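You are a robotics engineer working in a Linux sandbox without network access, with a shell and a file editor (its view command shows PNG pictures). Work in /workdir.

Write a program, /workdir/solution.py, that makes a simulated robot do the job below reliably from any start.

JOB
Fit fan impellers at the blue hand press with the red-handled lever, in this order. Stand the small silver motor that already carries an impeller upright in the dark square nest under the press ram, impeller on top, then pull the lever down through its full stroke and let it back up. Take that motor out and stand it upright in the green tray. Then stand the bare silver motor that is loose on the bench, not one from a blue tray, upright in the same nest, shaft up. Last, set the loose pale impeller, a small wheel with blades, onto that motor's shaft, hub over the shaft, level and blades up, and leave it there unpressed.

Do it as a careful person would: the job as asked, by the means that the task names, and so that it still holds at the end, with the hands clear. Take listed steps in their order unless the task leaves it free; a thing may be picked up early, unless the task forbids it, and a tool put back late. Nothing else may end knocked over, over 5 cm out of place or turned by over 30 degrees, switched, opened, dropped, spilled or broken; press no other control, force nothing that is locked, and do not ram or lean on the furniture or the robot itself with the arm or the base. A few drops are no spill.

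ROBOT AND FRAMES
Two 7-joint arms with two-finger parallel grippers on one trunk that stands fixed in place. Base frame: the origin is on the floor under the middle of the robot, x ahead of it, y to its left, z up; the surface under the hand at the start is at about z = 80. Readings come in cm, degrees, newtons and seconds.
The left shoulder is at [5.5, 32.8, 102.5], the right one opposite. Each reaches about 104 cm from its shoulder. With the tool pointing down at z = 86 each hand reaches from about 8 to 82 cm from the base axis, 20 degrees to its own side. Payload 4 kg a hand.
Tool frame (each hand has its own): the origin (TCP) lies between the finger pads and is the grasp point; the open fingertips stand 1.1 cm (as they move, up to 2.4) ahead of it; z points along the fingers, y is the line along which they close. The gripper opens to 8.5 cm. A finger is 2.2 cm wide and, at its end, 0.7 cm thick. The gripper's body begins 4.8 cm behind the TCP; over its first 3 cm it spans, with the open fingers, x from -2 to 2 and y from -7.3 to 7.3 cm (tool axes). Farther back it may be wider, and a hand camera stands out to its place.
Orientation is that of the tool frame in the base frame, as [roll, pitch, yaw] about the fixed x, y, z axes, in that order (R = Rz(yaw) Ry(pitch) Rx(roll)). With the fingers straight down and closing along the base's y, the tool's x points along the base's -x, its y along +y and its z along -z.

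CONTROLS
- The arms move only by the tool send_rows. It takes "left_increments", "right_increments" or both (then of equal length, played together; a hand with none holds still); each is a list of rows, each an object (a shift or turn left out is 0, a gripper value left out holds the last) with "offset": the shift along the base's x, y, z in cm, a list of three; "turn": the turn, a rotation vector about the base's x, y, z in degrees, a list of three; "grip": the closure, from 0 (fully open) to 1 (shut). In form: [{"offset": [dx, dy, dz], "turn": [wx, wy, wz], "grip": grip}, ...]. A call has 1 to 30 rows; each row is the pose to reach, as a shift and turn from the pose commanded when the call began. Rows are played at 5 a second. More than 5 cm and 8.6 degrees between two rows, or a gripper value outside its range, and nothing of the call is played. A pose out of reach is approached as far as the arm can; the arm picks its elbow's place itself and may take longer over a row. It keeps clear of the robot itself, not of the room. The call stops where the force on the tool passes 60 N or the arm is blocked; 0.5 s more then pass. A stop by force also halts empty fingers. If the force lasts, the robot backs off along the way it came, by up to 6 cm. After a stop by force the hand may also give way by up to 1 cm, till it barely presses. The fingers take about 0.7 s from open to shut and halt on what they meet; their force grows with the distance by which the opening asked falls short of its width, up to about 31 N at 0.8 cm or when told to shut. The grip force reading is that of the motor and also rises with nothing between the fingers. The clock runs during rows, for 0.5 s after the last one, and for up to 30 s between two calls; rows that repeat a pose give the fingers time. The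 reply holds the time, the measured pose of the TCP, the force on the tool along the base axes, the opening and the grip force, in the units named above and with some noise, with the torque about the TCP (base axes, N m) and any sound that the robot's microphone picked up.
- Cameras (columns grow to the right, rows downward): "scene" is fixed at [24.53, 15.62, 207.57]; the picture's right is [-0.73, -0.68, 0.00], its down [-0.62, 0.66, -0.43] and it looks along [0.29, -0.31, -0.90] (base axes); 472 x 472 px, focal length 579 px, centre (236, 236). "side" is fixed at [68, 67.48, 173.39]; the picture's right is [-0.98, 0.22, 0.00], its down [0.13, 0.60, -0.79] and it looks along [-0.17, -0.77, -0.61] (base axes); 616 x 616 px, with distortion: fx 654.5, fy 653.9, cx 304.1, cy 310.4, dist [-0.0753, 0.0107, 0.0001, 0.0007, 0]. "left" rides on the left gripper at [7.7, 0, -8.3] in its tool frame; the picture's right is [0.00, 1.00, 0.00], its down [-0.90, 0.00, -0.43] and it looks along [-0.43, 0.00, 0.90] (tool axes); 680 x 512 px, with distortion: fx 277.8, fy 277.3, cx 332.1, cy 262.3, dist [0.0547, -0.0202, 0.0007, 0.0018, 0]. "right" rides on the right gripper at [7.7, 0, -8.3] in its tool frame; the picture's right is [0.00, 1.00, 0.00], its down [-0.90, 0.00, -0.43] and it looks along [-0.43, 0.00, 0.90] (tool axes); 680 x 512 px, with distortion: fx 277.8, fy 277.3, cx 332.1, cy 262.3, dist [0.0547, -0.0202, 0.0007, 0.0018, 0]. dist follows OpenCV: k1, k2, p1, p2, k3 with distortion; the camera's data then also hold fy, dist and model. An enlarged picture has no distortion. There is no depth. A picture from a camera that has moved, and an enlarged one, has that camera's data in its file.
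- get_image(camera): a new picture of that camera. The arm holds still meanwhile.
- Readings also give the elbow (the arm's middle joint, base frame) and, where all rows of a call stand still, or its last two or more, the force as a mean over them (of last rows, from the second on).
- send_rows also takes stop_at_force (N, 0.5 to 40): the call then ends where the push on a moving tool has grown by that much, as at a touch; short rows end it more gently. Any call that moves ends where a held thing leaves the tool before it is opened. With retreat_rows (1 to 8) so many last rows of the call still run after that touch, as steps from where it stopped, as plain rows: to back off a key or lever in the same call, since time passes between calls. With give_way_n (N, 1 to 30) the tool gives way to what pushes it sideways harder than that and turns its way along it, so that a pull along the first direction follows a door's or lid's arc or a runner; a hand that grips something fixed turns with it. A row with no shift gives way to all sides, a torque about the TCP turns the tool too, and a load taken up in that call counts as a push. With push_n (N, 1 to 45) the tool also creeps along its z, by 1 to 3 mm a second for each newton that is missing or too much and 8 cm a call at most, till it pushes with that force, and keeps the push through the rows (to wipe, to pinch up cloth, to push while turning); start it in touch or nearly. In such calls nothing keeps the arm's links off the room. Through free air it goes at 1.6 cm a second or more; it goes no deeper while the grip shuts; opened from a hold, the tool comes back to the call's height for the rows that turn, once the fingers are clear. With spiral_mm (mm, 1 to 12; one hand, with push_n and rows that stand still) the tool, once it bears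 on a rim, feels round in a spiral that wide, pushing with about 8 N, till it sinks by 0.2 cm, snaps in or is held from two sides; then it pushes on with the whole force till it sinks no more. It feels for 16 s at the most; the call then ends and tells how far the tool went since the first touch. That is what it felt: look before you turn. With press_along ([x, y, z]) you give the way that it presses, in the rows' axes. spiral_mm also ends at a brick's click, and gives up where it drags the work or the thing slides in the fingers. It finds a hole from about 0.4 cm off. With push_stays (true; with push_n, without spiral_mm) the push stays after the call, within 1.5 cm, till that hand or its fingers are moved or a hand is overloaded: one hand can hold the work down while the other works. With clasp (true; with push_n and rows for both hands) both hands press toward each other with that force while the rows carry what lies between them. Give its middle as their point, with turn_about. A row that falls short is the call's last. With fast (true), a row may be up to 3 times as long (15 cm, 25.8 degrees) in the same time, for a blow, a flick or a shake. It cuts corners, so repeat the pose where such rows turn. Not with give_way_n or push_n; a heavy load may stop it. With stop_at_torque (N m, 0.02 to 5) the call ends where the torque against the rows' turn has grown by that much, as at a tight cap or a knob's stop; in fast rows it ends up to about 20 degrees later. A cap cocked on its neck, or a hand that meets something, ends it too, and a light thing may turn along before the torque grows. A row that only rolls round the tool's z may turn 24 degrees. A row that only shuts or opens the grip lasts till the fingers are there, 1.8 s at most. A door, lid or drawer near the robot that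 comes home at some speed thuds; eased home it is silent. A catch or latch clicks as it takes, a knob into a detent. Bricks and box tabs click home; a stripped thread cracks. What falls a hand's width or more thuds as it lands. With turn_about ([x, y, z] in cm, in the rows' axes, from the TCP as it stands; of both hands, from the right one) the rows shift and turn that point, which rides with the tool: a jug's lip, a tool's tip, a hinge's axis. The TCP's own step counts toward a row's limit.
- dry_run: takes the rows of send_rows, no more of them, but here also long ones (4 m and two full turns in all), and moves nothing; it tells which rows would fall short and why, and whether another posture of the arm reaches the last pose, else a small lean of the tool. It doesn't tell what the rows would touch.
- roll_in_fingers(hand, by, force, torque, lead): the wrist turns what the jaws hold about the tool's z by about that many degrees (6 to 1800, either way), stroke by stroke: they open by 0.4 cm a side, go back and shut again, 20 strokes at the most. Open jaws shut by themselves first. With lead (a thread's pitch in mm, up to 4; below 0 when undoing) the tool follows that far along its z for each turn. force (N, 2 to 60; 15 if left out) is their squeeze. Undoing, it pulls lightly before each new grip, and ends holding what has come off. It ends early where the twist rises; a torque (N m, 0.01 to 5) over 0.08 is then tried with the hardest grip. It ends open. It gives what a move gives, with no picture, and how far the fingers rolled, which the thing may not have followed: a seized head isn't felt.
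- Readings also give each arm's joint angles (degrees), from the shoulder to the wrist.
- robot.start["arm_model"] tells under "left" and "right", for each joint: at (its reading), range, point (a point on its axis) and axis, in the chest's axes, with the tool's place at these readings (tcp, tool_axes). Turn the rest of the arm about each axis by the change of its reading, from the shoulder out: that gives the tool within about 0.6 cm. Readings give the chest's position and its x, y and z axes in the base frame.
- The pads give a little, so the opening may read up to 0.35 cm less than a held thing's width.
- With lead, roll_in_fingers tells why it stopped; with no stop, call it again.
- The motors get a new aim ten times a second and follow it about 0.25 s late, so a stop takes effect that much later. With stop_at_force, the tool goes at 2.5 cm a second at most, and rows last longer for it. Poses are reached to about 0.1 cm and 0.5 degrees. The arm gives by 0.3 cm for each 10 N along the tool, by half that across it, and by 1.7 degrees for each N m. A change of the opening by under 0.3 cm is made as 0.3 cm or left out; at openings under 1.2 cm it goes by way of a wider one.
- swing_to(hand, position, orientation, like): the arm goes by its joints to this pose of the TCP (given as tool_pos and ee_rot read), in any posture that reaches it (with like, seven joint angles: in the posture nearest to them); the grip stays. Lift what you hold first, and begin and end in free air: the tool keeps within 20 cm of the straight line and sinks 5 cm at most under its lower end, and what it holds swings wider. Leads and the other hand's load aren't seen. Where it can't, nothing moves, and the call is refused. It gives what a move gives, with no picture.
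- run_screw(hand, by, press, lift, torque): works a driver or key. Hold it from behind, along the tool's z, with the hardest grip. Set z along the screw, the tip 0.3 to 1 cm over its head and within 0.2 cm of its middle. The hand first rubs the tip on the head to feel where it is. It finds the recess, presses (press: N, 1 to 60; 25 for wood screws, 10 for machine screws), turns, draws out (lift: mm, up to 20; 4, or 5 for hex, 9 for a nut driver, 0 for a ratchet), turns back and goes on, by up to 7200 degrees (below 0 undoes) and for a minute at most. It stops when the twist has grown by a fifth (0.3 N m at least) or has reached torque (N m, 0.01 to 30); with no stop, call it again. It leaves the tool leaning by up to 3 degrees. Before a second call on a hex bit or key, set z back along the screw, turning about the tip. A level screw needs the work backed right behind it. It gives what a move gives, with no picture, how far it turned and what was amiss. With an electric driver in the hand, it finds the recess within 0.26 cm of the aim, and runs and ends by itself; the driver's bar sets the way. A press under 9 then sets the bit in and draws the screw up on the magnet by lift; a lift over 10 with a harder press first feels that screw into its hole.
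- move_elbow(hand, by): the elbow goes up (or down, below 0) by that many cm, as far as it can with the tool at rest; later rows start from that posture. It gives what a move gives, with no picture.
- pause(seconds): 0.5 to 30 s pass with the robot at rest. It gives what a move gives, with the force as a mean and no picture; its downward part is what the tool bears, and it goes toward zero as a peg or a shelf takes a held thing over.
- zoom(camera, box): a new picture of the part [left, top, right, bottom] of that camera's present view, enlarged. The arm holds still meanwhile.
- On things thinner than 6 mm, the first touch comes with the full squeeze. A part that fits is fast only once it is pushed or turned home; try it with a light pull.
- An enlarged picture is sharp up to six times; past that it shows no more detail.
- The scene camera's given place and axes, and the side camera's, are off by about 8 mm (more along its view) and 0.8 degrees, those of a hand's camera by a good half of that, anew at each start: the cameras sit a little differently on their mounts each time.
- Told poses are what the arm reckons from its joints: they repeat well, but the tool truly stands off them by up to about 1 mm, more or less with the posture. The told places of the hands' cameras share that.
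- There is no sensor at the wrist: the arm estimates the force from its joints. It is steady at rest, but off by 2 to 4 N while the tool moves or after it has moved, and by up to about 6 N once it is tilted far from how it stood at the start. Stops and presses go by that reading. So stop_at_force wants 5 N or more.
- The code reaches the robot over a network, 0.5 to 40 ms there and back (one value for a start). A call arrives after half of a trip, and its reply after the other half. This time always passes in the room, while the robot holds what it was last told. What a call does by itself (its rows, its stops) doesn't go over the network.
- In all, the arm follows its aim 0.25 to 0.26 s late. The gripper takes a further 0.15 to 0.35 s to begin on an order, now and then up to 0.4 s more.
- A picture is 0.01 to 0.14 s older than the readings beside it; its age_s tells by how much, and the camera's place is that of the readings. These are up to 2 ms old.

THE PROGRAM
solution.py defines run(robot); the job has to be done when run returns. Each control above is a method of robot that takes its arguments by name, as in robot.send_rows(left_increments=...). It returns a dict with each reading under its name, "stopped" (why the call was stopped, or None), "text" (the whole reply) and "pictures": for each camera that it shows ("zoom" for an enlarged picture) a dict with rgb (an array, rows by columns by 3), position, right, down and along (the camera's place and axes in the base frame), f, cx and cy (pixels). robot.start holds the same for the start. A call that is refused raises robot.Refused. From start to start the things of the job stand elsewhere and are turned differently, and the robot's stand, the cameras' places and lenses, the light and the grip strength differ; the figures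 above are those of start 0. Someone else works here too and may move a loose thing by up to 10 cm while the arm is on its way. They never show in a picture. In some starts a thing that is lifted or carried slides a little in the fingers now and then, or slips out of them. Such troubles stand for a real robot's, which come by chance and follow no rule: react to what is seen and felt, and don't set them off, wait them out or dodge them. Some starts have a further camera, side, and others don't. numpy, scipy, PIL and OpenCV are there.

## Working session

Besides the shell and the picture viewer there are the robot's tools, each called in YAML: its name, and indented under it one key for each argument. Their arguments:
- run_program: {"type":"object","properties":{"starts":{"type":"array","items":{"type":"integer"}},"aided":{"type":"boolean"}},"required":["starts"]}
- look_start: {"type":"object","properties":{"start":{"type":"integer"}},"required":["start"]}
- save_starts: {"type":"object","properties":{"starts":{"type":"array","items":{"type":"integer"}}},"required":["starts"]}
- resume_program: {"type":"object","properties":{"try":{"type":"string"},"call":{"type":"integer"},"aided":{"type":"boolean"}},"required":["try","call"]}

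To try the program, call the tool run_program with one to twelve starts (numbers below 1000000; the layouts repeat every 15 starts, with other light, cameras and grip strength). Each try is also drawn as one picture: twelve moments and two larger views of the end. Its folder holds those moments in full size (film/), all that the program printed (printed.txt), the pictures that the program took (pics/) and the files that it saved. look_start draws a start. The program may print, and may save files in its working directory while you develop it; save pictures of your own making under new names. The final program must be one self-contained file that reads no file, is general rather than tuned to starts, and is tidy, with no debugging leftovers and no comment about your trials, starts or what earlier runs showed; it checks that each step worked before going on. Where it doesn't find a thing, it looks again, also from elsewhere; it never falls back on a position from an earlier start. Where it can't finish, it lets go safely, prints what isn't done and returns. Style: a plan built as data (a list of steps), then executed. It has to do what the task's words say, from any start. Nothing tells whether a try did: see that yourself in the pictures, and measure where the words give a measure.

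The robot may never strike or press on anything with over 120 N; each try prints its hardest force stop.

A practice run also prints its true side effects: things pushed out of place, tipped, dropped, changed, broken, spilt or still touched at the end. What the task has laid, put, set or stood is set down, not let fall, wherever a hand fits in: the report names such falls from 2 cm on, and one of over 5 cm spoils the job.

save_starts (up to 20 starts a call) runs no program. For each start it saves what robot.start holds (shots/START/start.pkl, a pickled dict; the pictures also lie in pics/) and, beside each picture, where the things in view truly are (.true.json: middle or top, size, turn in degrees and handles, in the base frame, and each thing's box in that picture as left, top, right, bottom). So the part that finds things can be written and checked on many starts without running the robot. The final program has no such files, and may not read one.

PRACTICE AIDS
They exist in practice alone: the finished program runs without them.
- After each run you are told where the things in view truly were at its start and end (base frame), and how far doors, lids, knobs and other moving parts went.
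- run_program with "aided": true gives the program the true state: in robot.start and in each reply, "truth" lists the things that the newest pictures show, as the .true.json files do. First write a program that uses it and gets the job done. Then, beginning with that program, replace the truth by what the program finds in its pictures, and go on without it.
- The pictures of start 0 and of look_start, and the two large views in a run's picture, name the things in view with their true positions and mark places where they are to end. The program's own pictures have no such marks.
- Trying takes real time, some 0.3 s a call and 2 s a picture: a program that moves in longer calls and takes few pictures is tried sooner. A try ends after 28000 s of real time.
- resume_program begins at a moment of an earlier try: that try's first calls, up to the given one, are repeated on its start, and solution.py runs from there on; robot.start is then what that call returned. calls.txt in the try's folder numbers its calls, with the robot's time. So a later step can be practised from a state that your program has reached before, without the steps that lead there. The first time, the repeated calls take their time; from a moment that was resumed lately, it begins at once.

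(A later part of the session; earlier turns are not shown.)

```bash
cd /workdir; cat src/p2_parts.py src/p3a_fit.py
```

```text
# -------------------------------------------------------------------------------------- the parts

def pad_tip(opening):
    """How far the fingertips stand ahead of the TCP; they swing forward as they close."""
    return np.sqrt(32.5 - (opening / 2 - 0.6) ** 2) - 3.28


@dataclass(frozen=True)
class Grip:
    """How a part is taken: the hand's tilt, the TCP's place from the part's foot, the openings."""
    tilt: float
    back: float
    up: float
    opening: float
    width: float
    blind: bool = False  # whether the part cannot be measured in the shut fingers
    turn: float | None = None  # the hand's heading from the part's, where that matters

    def tool(self, spots):
        """Hand poses (x, y, z, yaw) for a part whose foot and approach are given in the same form."""
        spots = np.asarray(spots, float)
        yaw = np.radians(spots[..., 3])
        return spots + np.stack([-self.back * np.cos(yaw), -self.back * np.sin(yaw), self.up + 0 * yaw, 0 * yaw], -1)

    def approach(self, yaw):
        """The hand's heading for a part that has this one."""
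        return (yaw + (self.turn or 0) + 210) % 360 - 210


@dataclass(frozen=True, eq=False)
class Kind:
    """A loose part: its bulk as cylinders (radius, bottom, top), its impeller's height, its grips."""
    name: str
    bulk: tuple
    wheel: float | None
    grips: tuple

    @property
    def upright(self):
        return self


@dataclass(frozen=True, eq=False)
class Fallen(Kind):
    """A part that has fallen over, from the ground under its middle. Its first grip can turn it up."""
    rest: Pose  # the frame of the upright part
    raised: Kind  # what it is once the hand has turned up
    raised_grip: Grip

    @property
    def upright(self):
        return self.raised.upright


def lying(part, rise, handles, raised_grip):
    """A part on its side, its top along x and rising by that angle; handles are (turn, height, width)."""
    radius, length, level = part.bulk[0][0], part.bulk[-1][2], np.cos(np.radians(rise))
    rest = Pose(level * np.array([-length / 2, 0, radius]), turn([0, 90 - rise, 0]))
    x, _, z = rest.place([-raised_grip.back, 0, raised_grip.up])
    grips = [Grip(raised_grip.tilt - 90 + rise, -x, z, raised_grip.width + 1.8, raised_grip.width, True, 0)]
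    variants = product((0, -20, 20, -35, 35), (0, 0.5, 1.0, 1.5, 2.0), (66, 25, 0), handles)
    for askew, lift, tilt, (side, height, width) in variants:
        (ahead, _, down), (x, _, z), tip = pointing(0, tilt) * [1, 1, -1], rest.place([0, 0, height]), pad_tip(width)
        back, below = (tip - 1.15) * ahead - x * heading(side + askew)[0], tip * down + 1.1 * ahead
        up = max(z + (tip - 1.15) * down, below + 0.3) + lift
        if up - below < z + (0.2 if width > 6 else -0.4):
            grips.append(Grip(tilt, back, up, min(width + 1.8 + abs(askew) / 25, FULL_OPENING), width, True, side + askew))
    widest = part.bulk[-1][0]
    bulk = ((np.hypot(length / 2, widest), 0, 2 * widest),)
    return Fallen(f"fallen {part.name}", bulk, part.wheel, tuple(grips), rest, part, raised_grip)


MOTOR_RADIUS, MOTOR_BODY, SHAFT_TIP = 1.4, 3.8, 5.3
WHEEL_RADIUS, WHEEL_HEIGHT, BLADE_PITCH = 2.6, 1.55, 360 / 11
BY_THE_BODY = Grip(tilt=70, back=1.35, up=2.7, opening=6.4, width=2.8)
LOW_ON_THE_BODY = Grip(tilt=64, back=1.45, up=2.3, opening=6.4, width=2.8)

FITTED = Kind("motor with the loose impeller", ((MOTOR_RADIUS, 0, 4.7), (WHEEL_RADIUS, 4.7, 6.3)), 4.7,
              (BY_THE_BODY, Grip(tilt=70, back=0.7, up=5.7, opening=6.6, width=5.2)))
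PRESSED = Kind("pressed motor", ((MOTOR_RADIUS, 0, 4.2), (WHEEL_RADIUS, 4.2, 5.8)), 4.2,
               (Grip(tilt=70, back=0.7, up=5.0, opening=6.6, width=5.2), BY_THE_BODY))
BARE = Kind("bare motor", ((MOTOR_RADIUS, 0, SHAFT_TIP),), None,
            (Grip(tilt=70, back=1.1, up=2.75, opening=5.4, width=2.8),
             Grip(tilt=70, back=1.2, up=5.95, opening=3.6, width=0.3, blind=True)))
WHEEL = Kind("impeller", ((WHEEL_RADIUS, 0, WHEEL_HEIGHT),), 0.0,
             (Grip(tilt=66, back=0.7, up=2.05, opening=6.8, width=5.2),
              Grip(tilt=0, back=0.0, up=2.5, opening=6.6, width=5.2),
              Grip(tilt=25, back=0.3, up=2.6, opening=6.6, width=5.2)))

# The motor with the loose impeller is never taken by its ends: the fingers would press the impeller on.
WHEEL_ON_EDGE = lying(WHEEL, 0, [(0, 0.3, 5.2), (180, 0.6, 5.2), (90, 0.8, 1.55), (-90, 0.8, 1.55)], WHEEL.grips[0])
FALLEN = (lying(FITTED, 14.4, [(0, 1.9, 2.8), (180, 5.0, 5.2)], LOW_ON_THE_BODY),
          lying(PRESSED, 16, [(0, 1.8, 2.8), (180, 4.5, 5.2), (90, 2.9, 6.3), (-90, 2.9, 6.3)], LOW_ON_THE_BODY),
          lying(BARE, 0, [(0, 2.0, 2.8), (180, 2.0, 2.8), (90, 2.6, 5.3), (-90, 2.6, 5.3)], LOW_ON_THE_BODY),
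          WHEEL_ON_EDGE,
          Fallen("overturned impeller", WHEEL.bulk, 0.0, (Grip(-24, -0.4, 2.45, 6.8, 5.2, True), *WHEEL.grips),
                 Pose(WHEEL_HEIGHT * UP, turn([0, 180, 0])), WHEEL_ON_EDGE, Grip(66, 1.7, 3.0, 6.8, 5.2, True, 0)))

# The press, from the middle of the nest's floor: x toward its column, y to the left.
NEST_HEIGHT, NEST_HALF, NEST_OUTER, NEST_RIM = 3.8, 2.13, 2.65, 0.5
PLATE = (-6.1, 14.85, -8.0, 8.0, -0.8)  # front, back, right, left, top
PRESS_STANDING = (PLATE, (6.5, 15.0, -3.7, 3.7, 40.0))
PRESS_HANGING = ((-1.5, 1.5, -1.5, 1.5, 11.3), (-3.2, 12.0, -3.7, 3.7, 16.5), (0.5, 12.0, -8.0, 0.0, 18.5))
LEVER_PIVOT, LEVER_REST, LEVER_STROKE, LEVER_GRIP = np.array([3.0, -6.0, 21.1]), 72.9, 100.0, 20.5

TRAY_HALF, TRAY_WALL, TRAY_HEIGHT, TRAY_FLOOR = np.array([12.4, 8.9]), 0.8, 2.9, 0.4


def rectangle(front, back, right, left, height=0.0):
    return np.array([[front, right, height], [back, right, height], [back, left, height], [front, left, height]])


def tray_walls(height):
    (x, y), wall = TRAY_HALF, TRAY_WALL
    return [rectangle(*wall_box, height) for wall_box in
            ((-x, x, -y, wall - y), (-x, x, y - wall, y), (-x, wall - x, -y, y), (x - wall, x, -y, y))]


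# ------------------------------------------------------------------------------ pictures and fits

CELL, EDGE_WAYS = 0.25, 8
MAP_CORNER, MAP_SHAPE = np.array([-10.0, -80.0]), (480, 720)
MAP_POINTS = np.dstack([MAP_CORNER + CELL * np.dstack(np.indices(MAP_SHAPE)), np.zeros(MAP_SHAPE)])


def cell_of(point):
    return tuple(np.clip(np.round((point[:2] - MAP_CORNER) / CELL), 0, np.subtract(MAP_SHAPE, 1)).astype(int))


def draw(chart, points, value, corner=MAP_CORNER):
    """Fill the outline of the points, seen from above, on a map."""
    cells = np.round(16 * (points[:, :2] - corner) / CELL).astype(np.int32)
    return cv2.fillConvexPoly(chart, cv2.convexHull(cells[:, ::-1].copy()), float(value), shift=4)


def disc(radius):
    return cv2.getStructuringElement(cv2.MORPH_ELLIPSE, (2 * round(radius / CELL) + 1,) * 2)


def ramp(value, low, high):
    return np.clip((value - low) / (high - low), 0, 1)


class Picture:
    """A picture from a camera at a known pose; hand is the gripper in it, as a model and its pose."""

    def __init__(self, data, camera, hand=()):
        self.camera, self.hand = camera, list(hand)
        self.focal = np.array([data["f"], data.get("fy", data["f"])])
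        self.centre = np.array([data["cx"], data["cy"]]) - 0.5
        self.distortion = np.array(data.get("dist", [0.0] * 5))
        self.rgb = cv2.GaussianBlur(np.asarray(data["rgb"], np.float32), (0, 0), 0.8)
        self.size = np.array(self.rgb.shape[1::-1])

    def project(self, points):
        """Pixels of points; far outside the picture for points that are not well in front."""
        x, y, z = np.moveaxis(self.camera.local(points), -1, 0)
        front = z > 0.45 * np.hypot(x, y)
        x, y = x / np.where(front, z, 1e9), y / np.where(front, z, 1e9)
        k1, k2, p1, p2, k3 = self.distortion
        r2 = x * x + y * y
        gain = 1 + r2 * (k1 + r2 * (k2 + r2 * k3)) + 2 * (p1 * y + p2 * x)
        pixels = np.stack([x * gain + p2 * r2, y * gain + p1 * r2], -1) * self.focal + self.centre
        return np.where(front[..., None], pixels, -1e4)

    def inside(self, pixels):
        return np.all((pixels > 3) & (pixels < self.size - 4), -1)

    @staticmethod
    def sample(image, pixels, **border):
        return cv2.remap(image, pixels.astype(np.float32), None, cv2.INTER_LINEAR, **border)

    @cached_property
    def colours(self):
        """How much each pixel looks like bench or tray, like the tray, like the press and like a part."""
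        red, green, blue = np.moveaxis(np.log(self.rgb + 4), -1, 0)
        greenness, blueness = green - (red + blue) / 2, blue - red
        greenish = ramp(greenness, 0.11, 0.19) * ramp(blueness, -0.5, -0.3)
        grey = ramp(np.abs(greenness), 0.19, 0.11) * ramp(np.abs(blueness), 0.55, 0.35)
        return {"green": greenish, "tray": greenish * ramp(greenness, 0.42, 0.54),
                "blue": (1 - greenish) * ramp(blueness, 0.35, 0.55), "pale": grey * ramp(green, 4.1, 4.4),
                "blueness": blueness}

    def uncovered(self, things):
        """Which pixels show none of these things, each a model and its pose."""
        columns, rows = self.size // 4
        pixels = 4 * grid(range(rows), range(columns))[:, ::-1] + 1.5
        rays = cv2.undistortPoints((pixels - self.centre) / self.focal, np.eye(3), self.distortion)[:, 0]
        far = self.camera.place(100 * np.column_stack([rays, np.ones(len(rays))]))
        covered = np.zeros(len(far), bool)
        for model, pose in things:
            covered |= model.hides(pose.local(far), pose.local(self.camera.at))
        clear = cv2.erode(np.float32(~covered).reshape(rows, columns), None)
        return cv2.resize(clear, tuple(self.size))

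    @cached_property
    def past_hand(self):
        return self.uncovered(self.hand)

    def chart(self, image, height):
        """An image of the picture's size, laid onto the map of a level plane; 0 where nothing is seen."""
        return self.sample(image, self.project(MAP_POINTS + height * UP))

    @cached_property
    def edge_maps(self):
        """For each way that an edge can run, how strong an edge runs that way close to each pixel."""
        dx, dy = (cv2.Sobel(self.rgb, cv2.CV_32F, *order) / 4 for order in ((1, 0), (0, 1)))
        slopes = np.array([np.linalg.norm(dy * np.cos(angle) - dx * np.sin(angle), axis=-1)
                           for angle in np.arange(EDGE_WAYS, dtype=np.float32) * np.pi / EDGE_WAYS])
        contrast = slopes * (slopes > 0.9 * slopes.max(0)) / (self.rgb.mean(-1) + 25)
        return [cv2.blur(cv2.dilate(each ** 2 / (each ** 2 + 0.1 ** 2), np.ones((5, 5))), (5, 5)) for each in contrast]

    def edges_across(self, pixels, normals, reach):
        """Offsets and strengths (0 to 1) of the edges that cross each normal within reach."""
        offsets = np.arange(-reach - 2, reach + 3)
        lines = pixels[:, None] + offsets[:, None] * normals[:, None]
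        along = normals[:, None, ::-1] * [1, -1]
        profiles = sum(self.sample(self.rgb, lines + side * along, borderMode=cv2.BORDER_REPLICATE)
                       for side in (-2, 0, 2)) / 3
        slope = np.linalg.norm(profiles[:, 2:] - profiles[:, :-2], axis=-1)
        before, at, after = slope[:, :-2], slope[:, 1:-1], slope[:, 2:]
        peak = (at > before) & (at >= after)
        shift = np.where(peak, 0.5 * (after - before) / np.maximum(2 * at - before - after, 1e-9), 0)
        contrast = at / (profiles[:, 2:-2].mean(-1) + 25)
        return offsets[2:-2] + shift, peak * contrast ** 2 / (contrast ** 2 + 0.07 ** 2)


class Model:
    """A thing as convex solids, each given by its corners, with sample points along their edges."""

    def __init__(self, solids, spacing):
        self.planes, samples = [], []
        for corners in solids:
            hull = spatial.ConvexHull(corners)
            self.planes.append(np.unique(hull.equations.round(6), axis=0))
            normals = hull.equations[:, :3]
            for face, corner in np.ndindex(hull.simplices.shape):
                other = hull.neighbors[face, corner]
                if other > face and normals[face] @ normals[other] < 0.9999:
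                    first, last = corners[np.delete(hull.simplices[face], corner)]
                    count = round(np.linalg.norm(last - first) / spacing)
                    samples += [(first + t * (last - first), unit(last - first), normals[face], normals[other])
                                for t in (np.arange(count) + 0.5) / max(count, 1)]
        self.points, self.tangents, *self.faces = np.swapaxes(samples, 0, 1)

    def hides(self, points, eye):
        """Which points lie behind the solids, all in the model's frame."""
        hidden = np.zeros(len(points), bool)
        for planes in self.planes:
            depth = points @ planes[:, :3].T + planes[:, 3] + 0.01
            rate = (eye - points) @ planes[:, :3].T + 1e-12
            enter = np.where(rate < 0, -depth / rate, 0).max(1)
            hidden |= enter < np.where(rate > 0, -depth / rate, 1).min(1)
        return hidden

    def visible(self, pose, picture, others):
        """Points and tangents of the outline and of the sharp edges that a picture shows past the others."""
        eye = pose.local(picture.camera.at)
        first, second = (np.sum(normal * (eye - self.points), 1) > 0 for normal in self.faces)
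        sharp = np.sum(self.faces[0] * self.faces[1], 1) < 0.78
        chosen = np.flatnonzero(((first != second) | first & sharp)
                                & picture.inside(picture.project(pose.place(self.points))))
        for model, at in [(self, pose), *others]:
            chosen = chosen[~model.hides(at.local(pose.place(self.points[chosen])), at.local(picture.camera.at))]
        return pose.place(self.points[chosen]), self.tangents[chosen] @ pose.axes.T


def fit(model, pose, pictures, freedom, reach, others=()):
    """Move a model until its edges lie on those in the pictures; gives the pose and the share that do.

    freedom is how far the first pose may be off (three shifts, three turns; 0 holds one fixed),
    reach how many cm away an edge is looked for at first, and others are things that may hide it.
    """
    freedom = np.array(freedom) * [1, 1, 1, *[np.radians(1)] * 3]
    pivot, total, share = model.points.mean(0), np.zeros(6), 0.0
    for near in (reach, reach / 2.5, reach / 6, 0):
        terms = []
        for picture in pictures:
            points, tangents = model.visible(pose, picture, [*picture.hand, *others])
            if len(points) < 8:
                continue
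            pixels = picture.project(points)
            rates = np.stack([picture.project(points + 0.01 * way) - pixels for way in np.eye(3)], -1) / 0.01
            normals = unit(np.einsum("nij,nj->ni", rates, tangents)[:, ::-1] * [1, -1])
            pull = np.einsum("ni,nij->nj", normals, rates)
            spread = max(near * np.median(np.linalg.norm(pull, axis=1)) / 2, 1.5)
            jacobian = np.hstack([pull, np.cross(points - pose.place(pivot), pull)]) * freedom
            terms.append((jacobian, spread, *picture.edges_across(pixels, normals, int(2.5 * spread) + 2)))
        if not terms:
            return pose, 0.0
        step = np.zeros(6)
        for narrowing in np.geomspace(1, 0.5, 7):
            matrix, vector, matched = np.eye(6), -total, []
            for jacobian, spread, offsets, strengths in terms:
                sigma = spread * narrowing
                votes = strengths * np.exp(-0.5 * ((offsets - (jacobian @ step)[:, None]) / sigma) ** 2)
                weights = 1 / (votes.sum(1) + 0.15) / sigma ** 2
                matrix += jacobian.T @ (jacobian * (weights * votes.sum(1))[:, None])
                vector += jacobian.T @ (weights * np.sum(votes * offsets, 1))
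                matched.append(votes.max(1))
            step = np.linalg.solve(matrix, vector)
        total, share = total + step, np.concatenate(matched).mean()
        rotation, middle = turn(np.degrees(step * freedom)[3:]), pose.place(pivot)
        pose = Pose(middle + (step * freedom)[:3] + rotation @ (pose.at - middle), rotation @ pose.axes)
    return pose, share


def share_of(fitted):
    return fitted[1]


def cover(model, pose, picture, others, shifts=np.zeros((1, 3))):
    """At each shift, the share of a model's edges that have a picture's edge near them; hidden ones count half."""
    points, tangents = model.visible(pose, picture, [*picture.hand, *others])
    count = len(model.visible(pose, picture, [])[0]) + 10
    dx, dy = (picture.project(points + 0.01 * tangents) - picture.project(points)).T
    ways = np.round(np.arctan2(dy, dx) / np.pi * EDGE_WAYS) % EDGE_WAYS
    found = [picture.sample(edges, picture.project(points[ways == way] + shifts[:, None])) - 0.5
             for way, edges in enumerate(picture.edge_maps) if way in ways]
    return 0.5 + np.hstack([np.zeros((len(shifts), 1)), *found]).sum(1) / count


def match(pictures, colour, height, pattern, yaws=(0.0,), others=()):
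    """Maps of how well a pattern fits a colour at that height (1 at best), and at which yaw.

    The pattern is a list of outlines drawn one over the other, each with the weight of its field:
    above 0 where the colour should be, below 0 where it should not. What shows one of the other
    things does not count as that colour.
    """
    votes = sum(each.chart(np.dstack([2 * each.colours[colour] * each.uncovered(others) - 1, np.ones_like(each.past_hand)])
                           * each.past_hand[..., None], height) for each in pictures)
    chart = votes[..., 0] / np.maximum(votes[..., 1], 1)
    half = round(max(np.linalg.norm(outline, axis=1).max() for outline, _ in pattern) / CELL)
    scores = []
    for yaw in yaws:
        fields = np.full((2 * half + 1,) * 2, -1, np.float32)
        for number, (outline, _) in enumerate(pattern):
            draw(fields, outline @ turn(yaw * UP).T, number, corner=-half * CELL)
        kernel = sum(weight * (fields == number) / np.sum(fields == number) for number, (_, weight) in enumerate(pattern))
        scores.append(cv2.filter2D(chart, -1, kernel, borderType=cv2.BORDER_CONSTANT))
    return np.max(scores, axis=0), np.array(yaws)[np.argmax(scores, axis=0)]
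```

```bash
cd /workdir; cat src/p3b_models.py src/p3c_scene.py
```

```text
def block(x, y, z):
    return grid(x, y, z)


def turned(profile, sides):
    """Corners of a round solid, from its (radius, height) pairs."""
    return np.vstack([ring(radius, height, sides) for radius, height in profile])


def walls(outer, inner, heights):
    (x, y), (i, j) = outer, inner
    return [solid for side in (-1, 1) for solid in (block([-x, x], [side * j, side * y], heights),
                                                    block([side * i, side * x], [-y, y], heights))]


def pad_model(opening):
    """Both finger pads in the tool's frame: a light plate and its dark rubber, rounded at the tip."""
    tip, arc = pad_tip(opening), np.radians([0, 30, 60, 90])
    half = np.vstack([[1.1, tip - 3.74], np.column_stack([0.6 + 0.5 * np.cos(arc), tip - 0.5 + 0.5 * np.sin(arc)])])
    outline = np.vstack([half, half * [-1, 1]])
    return Model([np.array([[x, side * (opening / 2 + y), z] for x, z in outline for y in layer])
                  for side in (-1, 1) for layer in ((0, 0.147), (0.147, 0.655))], 0.1)


def gripper_model(opening):
    """The gripper in the tool's frame, roughly: it only serves to tell what the camera cannot see."""
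    tip, inner = pad_tip(opening), opening / 2
    solids = [block([-3.9, 3.9], [-2.2, 2.2], [-12, -6.2])]
    for side in ([1, 1, 1], [1, -1, 1]):
        solids += [block([-1.15, 1.15], [inner - 0.03, inner + 0.7], [tip - 3.8, tip + 0.03]) * side,
                   np.vstack([block([-0.9, 0.9], [inner + 0.6, inner + 1.3], [tip - 0.6]),
                              block([-1.4, 1.4], [inner + 0.1, inner + 2.0], [tip - 4.0])]) * side,
                   np.vstack([block([-1.9, 1.9], [inner + 0.1, inner + 2.6], [tip - 4.3]),
                              block([-2.0, 2.0], [0.6, 8.5], [-8.5])]) * side]
    return Model(solids, 5.0)


WHEEL_SOLIDS = [turned([(2.55, 0), (2.59, 0.04), (2.59, 0.11), (2.55, 0.15)], 24),
                turned([(0.49, 0.15), (0.49, 1.46), (0.4, WHEEL_HEIGHT)], 12),
                *[block([0.735, 0.858], [0.648, 2.355], [0.15, 1.35]) @ turn(blade * BLADE_PITCH * UP)
                  for blade in range(11)]]
MOTOR_SOLIDS = [turned([(1.34, 0), (1.41, 0.07), (1.41, 0.62)], 20),
                turned([(1.38, 0.62), (1.38, 3.685), (1.265, MOTOR_BODY)], 20),
                turned([(0.475, MOTOR_BODY), (0.475, 4.05), (0.425, 4.1)], 12),
                turned([(0.123, 4.1), (0.123, SHAFT_TIP)], 10)]
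LYING_MOTOR_SOLIDS = [turned([(1.39, 0.03), (1.41, 0.62)], 40), turned([(1.39, 0.62), (1.37, 3.74)], 40),
                      *MOTOR_SOLIDS[2:]]
WHEEL_MODEL, MOTOR_MODEL = Model(WHEEL_SOLIDS, 0.2), Model(MOTOR_SOLIDS, 0.1)
PRESS_MODEL = Model([np.vstack([block([-5.6, 14.35], [-7.5, 7.5], [-NEST_HEIGHT, -0.8]),
                                block([-6.1, 14.85], [-8, 8], [-3.3, -1.3])]),
                     *walls((2.65, 2.65), (2.13, 2.13), [-0.8, 0.5]), block([-2.6, 2.6], [-2.6, 2.6], [-0.8, 0]),
                     *[turned([(0.57, -0.8), (0.57, -0.5)], 10) + bolt for bolt in grid([-4.6, 13], [-6.5, 6.5], [0])],
                     np.vstack([block([6.87, 14], [-3.2, 3.2], [-0.8]), block([5.5, 12], [-3.2, 3.2], [16.5])]),
                     block([-1.2, 1.2], [-1.2, 1.2], [11.3, 16.5]), block([-3.2, 12], [-3.7, 3.7], [16.5, 24.8])], 0.4)
TRAY_MODEL = Model([*walls(TRAY_HALF - 0.4, TRAY_HALF - TRAY_WALL, [0, 2.6]), block([-12, 12], [-8.5, 8.5], [0, TRAY_FLOOR]),
                    *walls(TRAY_HALF, TRAY_HALF - TRAY_WALL, [2.6, TRAY_HEIGHT])], 0.6)

PRESS_PATTERN = [(rectangle(-10, 6, -12, 12), -0.3), (rectangle(-6.5, 6, -8.5, 8.5), 0),
                 (rectangle(-5.6, 6, -7.5, 7.5), 0.45), (rectangle(-2.6, 2.6, -2.6, 2.6), -0.25)]
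TRAY_PATTERN = [(rectangle(-15, 15, -11.5, 11.5), -0.5), (rectangle(-12.4, 12.4, -8.9, 8.9), 0.5)]
WHEEL_PATTERN = [(ring(radius, 0, 24), weight) for radius, weight in ((3.9, -0.5), (2.9, 0), (2.4, 0.35), (1.7, 0.15))]
MOTOR_PATTERN = [(ring(radius, 0, 24), weight)
                 for radius, weight in ((2.4, -0.4), (1.6, 0), (1.15, 0.45), (0.6, 0), (0.35, -0.15))]
HEAP_PATTERN = [(ring(radius, 0, 24), weight) for radius, weight in ((5.4, -0.5), (4.2, 0), (1.2, 0.5))]


@dataclass(frozen=True)
class Looks:
    """How a part shows in pictures."""
    model: Model  # the edges that are fitted
    seat: Pose  # that model's place on the part
    good: float  # the share of them that a good fit matches
    bulk: Model  # what it hides
    height: float  # of the pale face by which it is searched for
    radius: float
    pattern: list
    spins: tuple  # turns about its axis from which fits are begun

    def starts(self, pose):
        return [pose.carry(self.seat).carry(standing([0, 0, 0], spin)) for spin in self.spins]


@cache
def looks(kind):
    """An upright part is measured by its top alone, a fallen one by all of it."""
    solids = [turned([(radius, bottom), (radius, top)], 12) for radius, bottom, top in kind.upright.bulk]
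    spins = (0,) if kind.wheel is None else tuple(np.arange(4) * BLADE_PITCH / 4)
    if isinstance(kind, Fallen):
        wheel = [] if kind.wheel is None else [solid + kind.wheel * UP for solid in WHEEL_SOLIDS]
        model = Model(wheel if kind.upright is WHEEL else wheel + LYING_MOTOR_SOLIDS, 0.15)
        bulk, middle = Model([kind.rest.place(solid) for solid in solids], 1.0), kind.upright.bulk[-1][2] / 2 * UP
        return Looks(model, kind.rest, 0.75, bulk, kind.rest.place(middle)[2], 0.7, HEAP_PATTERN, spins)
    bulk = Model(solids, 1.0)
    if kind is BARE:
        return Looks(MOTOR_MODEL, standing([0, 0, 0]), 0.45, bulk, MOTOR_BODY, 0.9, MOTOR_PATTERN, spins)
    return Looks(WHEEL_MODEL, standing(kind.wheel * UP), 0.55, bulk, kind.wheel + 0.6, 1.9, WHEEL_PATTERN, spins)


# -------------------------------------------------------------------------------------- the scene

BENCH_LEVEL = 80.0  # about; it is measured at the press
POOR_FIT = 0.68  # as a part of a good one


@dataclass
class Load:
    """The part in the hand, with its pose in the tool's frame."""
    kind: Kind
    grip: Grip
    pose: Pose

    @property
    def sunk(self):
        """How much lower its foot hangs than when it was taken."""
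        held = Pose(self.grip.up * UP, tool_axes(0, self.grip.tilt)).carry(self.pose)
        return max(-held.place(ring(self.kind.bulk[0][0], 0, 12))[:, 2].min(), 0)


def best_place(scores, height):
    cell = np.unravel_index(scores.argmax(), MAP_SHAPE)
    return MAP_POINTS[cell] + height * UP, cell


class Scene:
    """What is known of the bench, and the looks of the hand's camera that keep it up to date."""

    def __init__(self, robot, arm):
        self.robot, self.arm = robot, arm
        self.lens = robot.start["pictures"][arm.side]
        self.mounting = self.press = self.tray = self.former_tray = self.bench = self.clutter = None
        self.loose = [FITTED, WHEEL, BARE]  # the parts that are not in the hand
        self.parts = {}  # poses of those whose place is known
        self.load = None

    @property
    def level(self):
        return BENCH_LEVEL if self.press is None else self.press.at[2] - NEST_HEIGHT

    # Pictures

    def calibrate(self):
        """Find how the camera truly sits on the hand, from where it shows the finger pads."""
        self.arm.settle()
        width, height = np.shape(self.lens["rgb"])[1::-1]
        box = [0.19 * width, 0.53 * height, 0.81 * width, height]
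        data = self.robot.zoom(camera=self.arm.side, box=box)["pictures"]["zoom"]
        told = Pose(np.array(data["position"]),
                    Rotation.from_matrix(np.column_stack([data["right"], data["down"], data["along"]])).as_matrix())
        pictures, pads, random = [Picture(data, told)], pad_model(self.arm.opening), np.random.default_rng(0)
        best = self.arm.pose, 0.0
        for attempt in range(600):
            middle, spread = (best[0].at, 0.3) if attempt % 2 else (self.arm.position, 0.6)
            guess = Pose(middle + spread * random.normal(size=3), self.arm.axes)
            best = max(best, fit(pads, guess, pictures, [0.6] * 6, 0.5), key=share_of)
            if attempt > 60 and share_of(best) > 0.68:
                self.mounting = fit(pads, best[0], pictures, [0.6] * 6, 0.1)[0].relative(told)
                return

    def picture(self, around=None, radius=4.0):
        """A new picture, or an enlarged one round a point; None if that point is out of view."""
        self.arm.settle()
        camera, hand = self.arm.pose.carry(self.mounting), [(gripper_model(self.arm.opening), self.arm.pose)]
        if around is None:
            return Picture(self.robot.get_image(camera=self.arm.side)["pictures"][self.arm.side], camera, hand)
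        view = Picture(self.lens, camera)
        pixels = view.project(around + ring(radius, 0, 12) @ camera.axes.T)
        if not view.inside(view.project(around)):
            return None
        box = np.clip([pixels.min(0), pixels.max(0)], 0, view.size).ravel().tolist()
        return Picture(self.robot.zoom(camera=self.arm.side, box=box)["pictures"]["zoom"], camera, hand)

    def things(self, without=None):
        """The known things as models and poses, to tell what they hide."""
        known = [(PRESS_MODEL, self.press), (TRAY_MODEL, self.tray)]
        held = [(self.load.kind, self.arm.pose.carry(self.load.pose))] if self.load else []
        known += [(looks(kind).bulk, pose) for kind, pose in [*self.parts.items(), *held] if kind is not without]
        return [(model, pose) for model, pose in known if pose is not None and model is not without]

    def in_view(self, picture, points, without):
        """The pixels of those points that a picture shows."""
        pixels = picture.project(points)
        seen = picture.inside(pixels)
        for model, pose in picture.hand + self.things(without):
            seen &= ~model.hides(pose.local(points), pose.local(picture.camera.at))
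        return pixels[seen]

    # The press, the tray and the rest of the bench

    def find_press(self, pictures):
        scores, yaws = match(pictures, "blue", self.level + NEST_HEIGHT + PLATE[4], PRESS_PATTERN, spaced(-40, 40, 8))
        at, cell = best_place(scores, self.level + NEST_HEIGHT)
        if scores[cell] > 0.6:
            pose = standing(at, yaws[cell])
            for reach, rise in ((1.2, 0), (0.5, 0.7 * (len(pictures) > 1))):
                pose, share = fit(PRESS_MODEL, pose, pictures, [1, 1, rise, 0, 0, 4], reach, self.things(PRESS_MODEL))
            log("press", scores[cell], share, pose.at, pose.yaw)
            if share > 0.25:
                self.press = pose

    def find_tray(self, pictures):
        scores, yaws = match(pictures, "tray", self.level + 2.5, TRAY_PATTERN, spaced(0, 175, 5))
        at, cell = best_place(scores, self.level)
        pose, share = self.fit_tray(standing(at, yaws[cell]), pictures)
        log("tray", scores[cell], share, pose.at, pose.yaw)
        self.former_tray = self.tray or self.former_tray
        self.tray = pose if scores[cell] > 0.5 and share > 0.3 else None

    def fit_tray(self, guess, pictures):
        return fit(TRAY_MODEL, guess, pictures, [0.7, 0.7, 0, 0, 0, 3], 0.8, self.things(TRAY_MODEL))

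    def check_tray(self, picture):
        """Search for the tray anew if the picture shows a good part of its place, but not its edges there."""
        x, y = TRAY_HALF - TRAY_WALL
        rim = np.vstack([grid(spaced(-x, x, 1), [-y, y], [TRAY_HEIGHT]), grid([-x, x], spaced(-y, y, 1), [TRAY_HEIGHT])])
        if self.tray is not None and len(self.in_view(picture, self.tray.place(rim), TRAY_MODEL)) > len(rim) / 5:
            pose, share = self.fit_tray(self.tray, [picture])
            log("tray check", share, np.linalg.norm(pose.at - self.tray.at), len(self.in_view(picture, self.tray.place(rim), TRAY_MODEL)))
            if share < 0.24 or np.linalg.norm(pose.at - self.tray.at) > 1.3:
                log("tray gone")
                self.find_tray([picture])

    def map_bench(self, pictures):
        """Map the bench's top, a bluer green than the floor, and whatever unknown stands on it."""
        views = [each.chart(np.dstack([each.colours["green"], each.colours["green"] * each.colours["blueness"],
                                       np.ones_like(each.past_hand)])
                            * (each.past_hand * each.uncovered(self.things()))[..., None], self.level)
                 for each in pictures]
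        green, blueness, seen = np.moveaxis(sum(views), -1, 0)
        blueness = blueness / np.maximum(green, 0.1)
        mat = (green > 0.5) & (blueness > np.median(blueness[green > 0.5]) - 0.04)
        outline = np.vstack([MAP_POINTS[ndimage.binary_opening(mat, disc(1.5))], self.press.place(rectangle(*PLATE))])
        self.bench = draw(np.zeros(MAP_SHAPE, np.uint8), outline, 1) > 0
        self.clutter = ndimage.binary_opening(self.bench & (seen > 0.8) & (green < 0.4), disc(1.0))

    def ground(self, kind, points):
        """The height of what a part would rest on at these places."""
        x, y, _ = np.moveaxis(self.press.local(points), -1, 0)
        heights = np.full(x.shape, self.level)
        if self.tray is not None:
            heights[np.all(np.abs(self.tray.local(points)[..., :2]) < TRAY_HALF, -1)] += TRAY_FLOOR
        heights[(x > PLATE[0]) & (x < PLATE[1]) & (np.abs(y) < PLATE[3])] = self.press.at[2] + PLATE[4]
        heights[np.maximum(np.abs(x), np.abs(y)) < NEST_HALF] = self.press.at[2] + NEST_RIM * (kind.bulk[0][0] > NEST_HALF)
        if kind is WHEEL and BARE in self.parts:
            tip = self.parts[BARE].place([0, 0, SHAFT_TIP])
            heights[np.linalg.norm((points - tip)[..., :2], axis=-1) < 1.0] = tip[2]
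        return heights

    # The parts

    def form(self, kind):
        """What a loose part was last seen as: itself, or fallen over."""
        return next(each for each in self.loose if each.upright is kind.upright)

    def measure(self, kind, guesses, freedom=(0.6, 0.6, 0.6, 3, 3, 10), radius=4.0):
        """An upright part's pose, fitted in an enlarged picture from one of the guesses, and how well (1 is good)."""
        look, others = looks(kind), self.things(kind)
        picture, best = self.picture(guesses[0].place(look.height * UP), radius), (None, POOR_FIT * look.good)
        for guess in guesses if picture else []:
            fits = [fit(look.model, start, [picture], freedom, 0.6, others) for start in look.starts(guess)]
            best = max(best, *fits, key=share_of)
            if share_of(best) > look.good:
                break
        if best[0] is None:
            log("no fit", kind.name, guesses[0].at)
            return None, 0.0
        pose, share = fit(look.model, best[0], [picture], freedom, 0.15, others)
        pose = pose.carry(standing(-look.seat.at))
        log(kind.name, round(share, 2), pose.at, pose.yaw, pose.lean)
        return pose, share / look.good

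    def measure_fallen(self, kind, guess):
        """The same for a fallen part, which may lie any way round and some way off the guess."""
        look, others = looks(kind), self.things(kind)
        picture = self.picture(guess.place(look.height * UP), 7.0)
        if picture is None:
            return None, 0.0
        shifts, overlays = grid(spaced(-3, 3, 0.2), spaced(-3, 3, 0.2), [0]), [(guess, 1.0)]
        for yaw in spaced(0, 350, 10):
            covers = cover(look.model, standing(guess.at, yaw).carry(look.seat), picture, others, shifts)
            overlays.append((standing(guess.at + shifts[covers.argmax()], yaw), covers.max()))
        poses = [fit(look.model, start, [picture], [0.6, 0.6, 0.6, 8, 8, 10], 0.6, others)[0]
                 for overlay, _ in sorted(overlays, key=share_of)[-9:] for start in look.starts(overlay)]
        pose, share = max([(pose, cover(look.model, pose, picture, others)[0]) for pose in poses], key=share_of)
        middle, (x, y, _) = pose.place(kind.upright.bulk[-1][2] / 2 * UP), pose.axes[:, 2]
        log(kind.name, round(share, 2), middle - look.height * UP, np.degrees(np.arctan2(y, x)), pose.lean)
        return standing(middle - look.height * UP, np.degrees(np.arctan2(y, x))), (share / look.good) ** 2

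    def above_ground(self, kind, pose):
        face = looks(kind).height * UP
        return (pose.place(face) - face)[2] - self.ground(kind, pose.at[None])[0]

    def grounded(self, kind, pose):
        """The pose moved along the line of sight onto what the part rests on, if it is near enough for that."""
        face, above = looks(kind).height * UP, self.above_ground(kind, pose)
        if abs(above) > (0.4 if isinstance(kind, Fallen) else 0.8) or pose.lean > 5:
            return pose
        sight = pose.place(face) - self.arm.pose.place(self.mounting.at)
        return standing(pose.place(face) - face - above * sight / sight[2], pose.yaw)

    def candidates(self, kind, picture):
        """Where a picture may show a part: on the bench, on the press or on the bare motor; best first."""
        look, ground, found = looks(kind), self.ground(kind, MAP_POINTS), []
        known = [(looks(each).bulk, pose) for each, pose in self.parts.items() if (each, kind) != (BARE, WHEEL)]
        for level in self.level + np.array([0.1, NEST_HEIGHT - 0.2, NEST_HEIGHT + SHAFT_TIP]):
            here = (np.abs(ground - level) < 0.8) & (True if self.bench is None else self.bench)
            if here.any():
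                scores = match([picture], "pale", level + look.height, look.pattern, others=known)[0] * here
                peaks = (scores > 0.62) & (scores == cv2.dilate(scores, disc(3)))
                found += zip(scores[peaks], MAP_POINTS[peaks] + level * UP)
        for score, at in sorted(found, key=lambda each: -each[0])[:3]:
            log("candidate", kind.name, score, at)
            yield kind, standing(at)

    def search(self, kind, picture):
        """Measure a part where it was; failing that, look for it all over a picture, upright or fallen."""
        last = [(kind, self.parts.pop(kind))] if kind in self.parts else []
        forms = [kind.upright] + [each for each in FALLEN if each.upright is kind.upright and self.bench is not None]
        best = POOR_FIT, kind, None
        for form, guess in chain(last, *(self.candidates(form, picture) for form in forms)):
            pose, rating = self.measure_fallen(form, guess) if isinstance(form, Fallen) else self.measure(form, [guess])
            if rating > best[0] and -1.5 < self.above_ground(form, pose) < 1.5 + isinstance(form, Fallen):
                best = rating, form, self.grounded(form, pose)
                if rating > 1:
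                    break
        _, form, pose = best
        if pose is not None:
            self.loose[self.loose.index(kind)], self.parts[form] = form, pose
            log("   snapped", form.name, pose.at)

    def look(self, closely=None):
        """Take a picture: measure one part, forget what has left its place and search for what is missing."""
        picture = self.picture()
        if self.press is None:
            self.find_press([picture])
        if self.press is not None:
            for kind, pose in list(self.parts.items()):
                pixels = self.in_view(picture, pose.place(ring(looks(kind).radius, looks(kind).height, 16)), kind)
                if kind is not closely and len(pixels) >= 12 and picture.sample(picture.colours["green"], pixels[None]).mean() > 0.6:
                    log("gone", kind.name)
                    del self.parts[kind]
            for kind in sorted(self.loose, key=lambda each: each is not closely):
                if kind is closely or kind not in self.parts:
                    self.search(kind, picture)
        return picture
```

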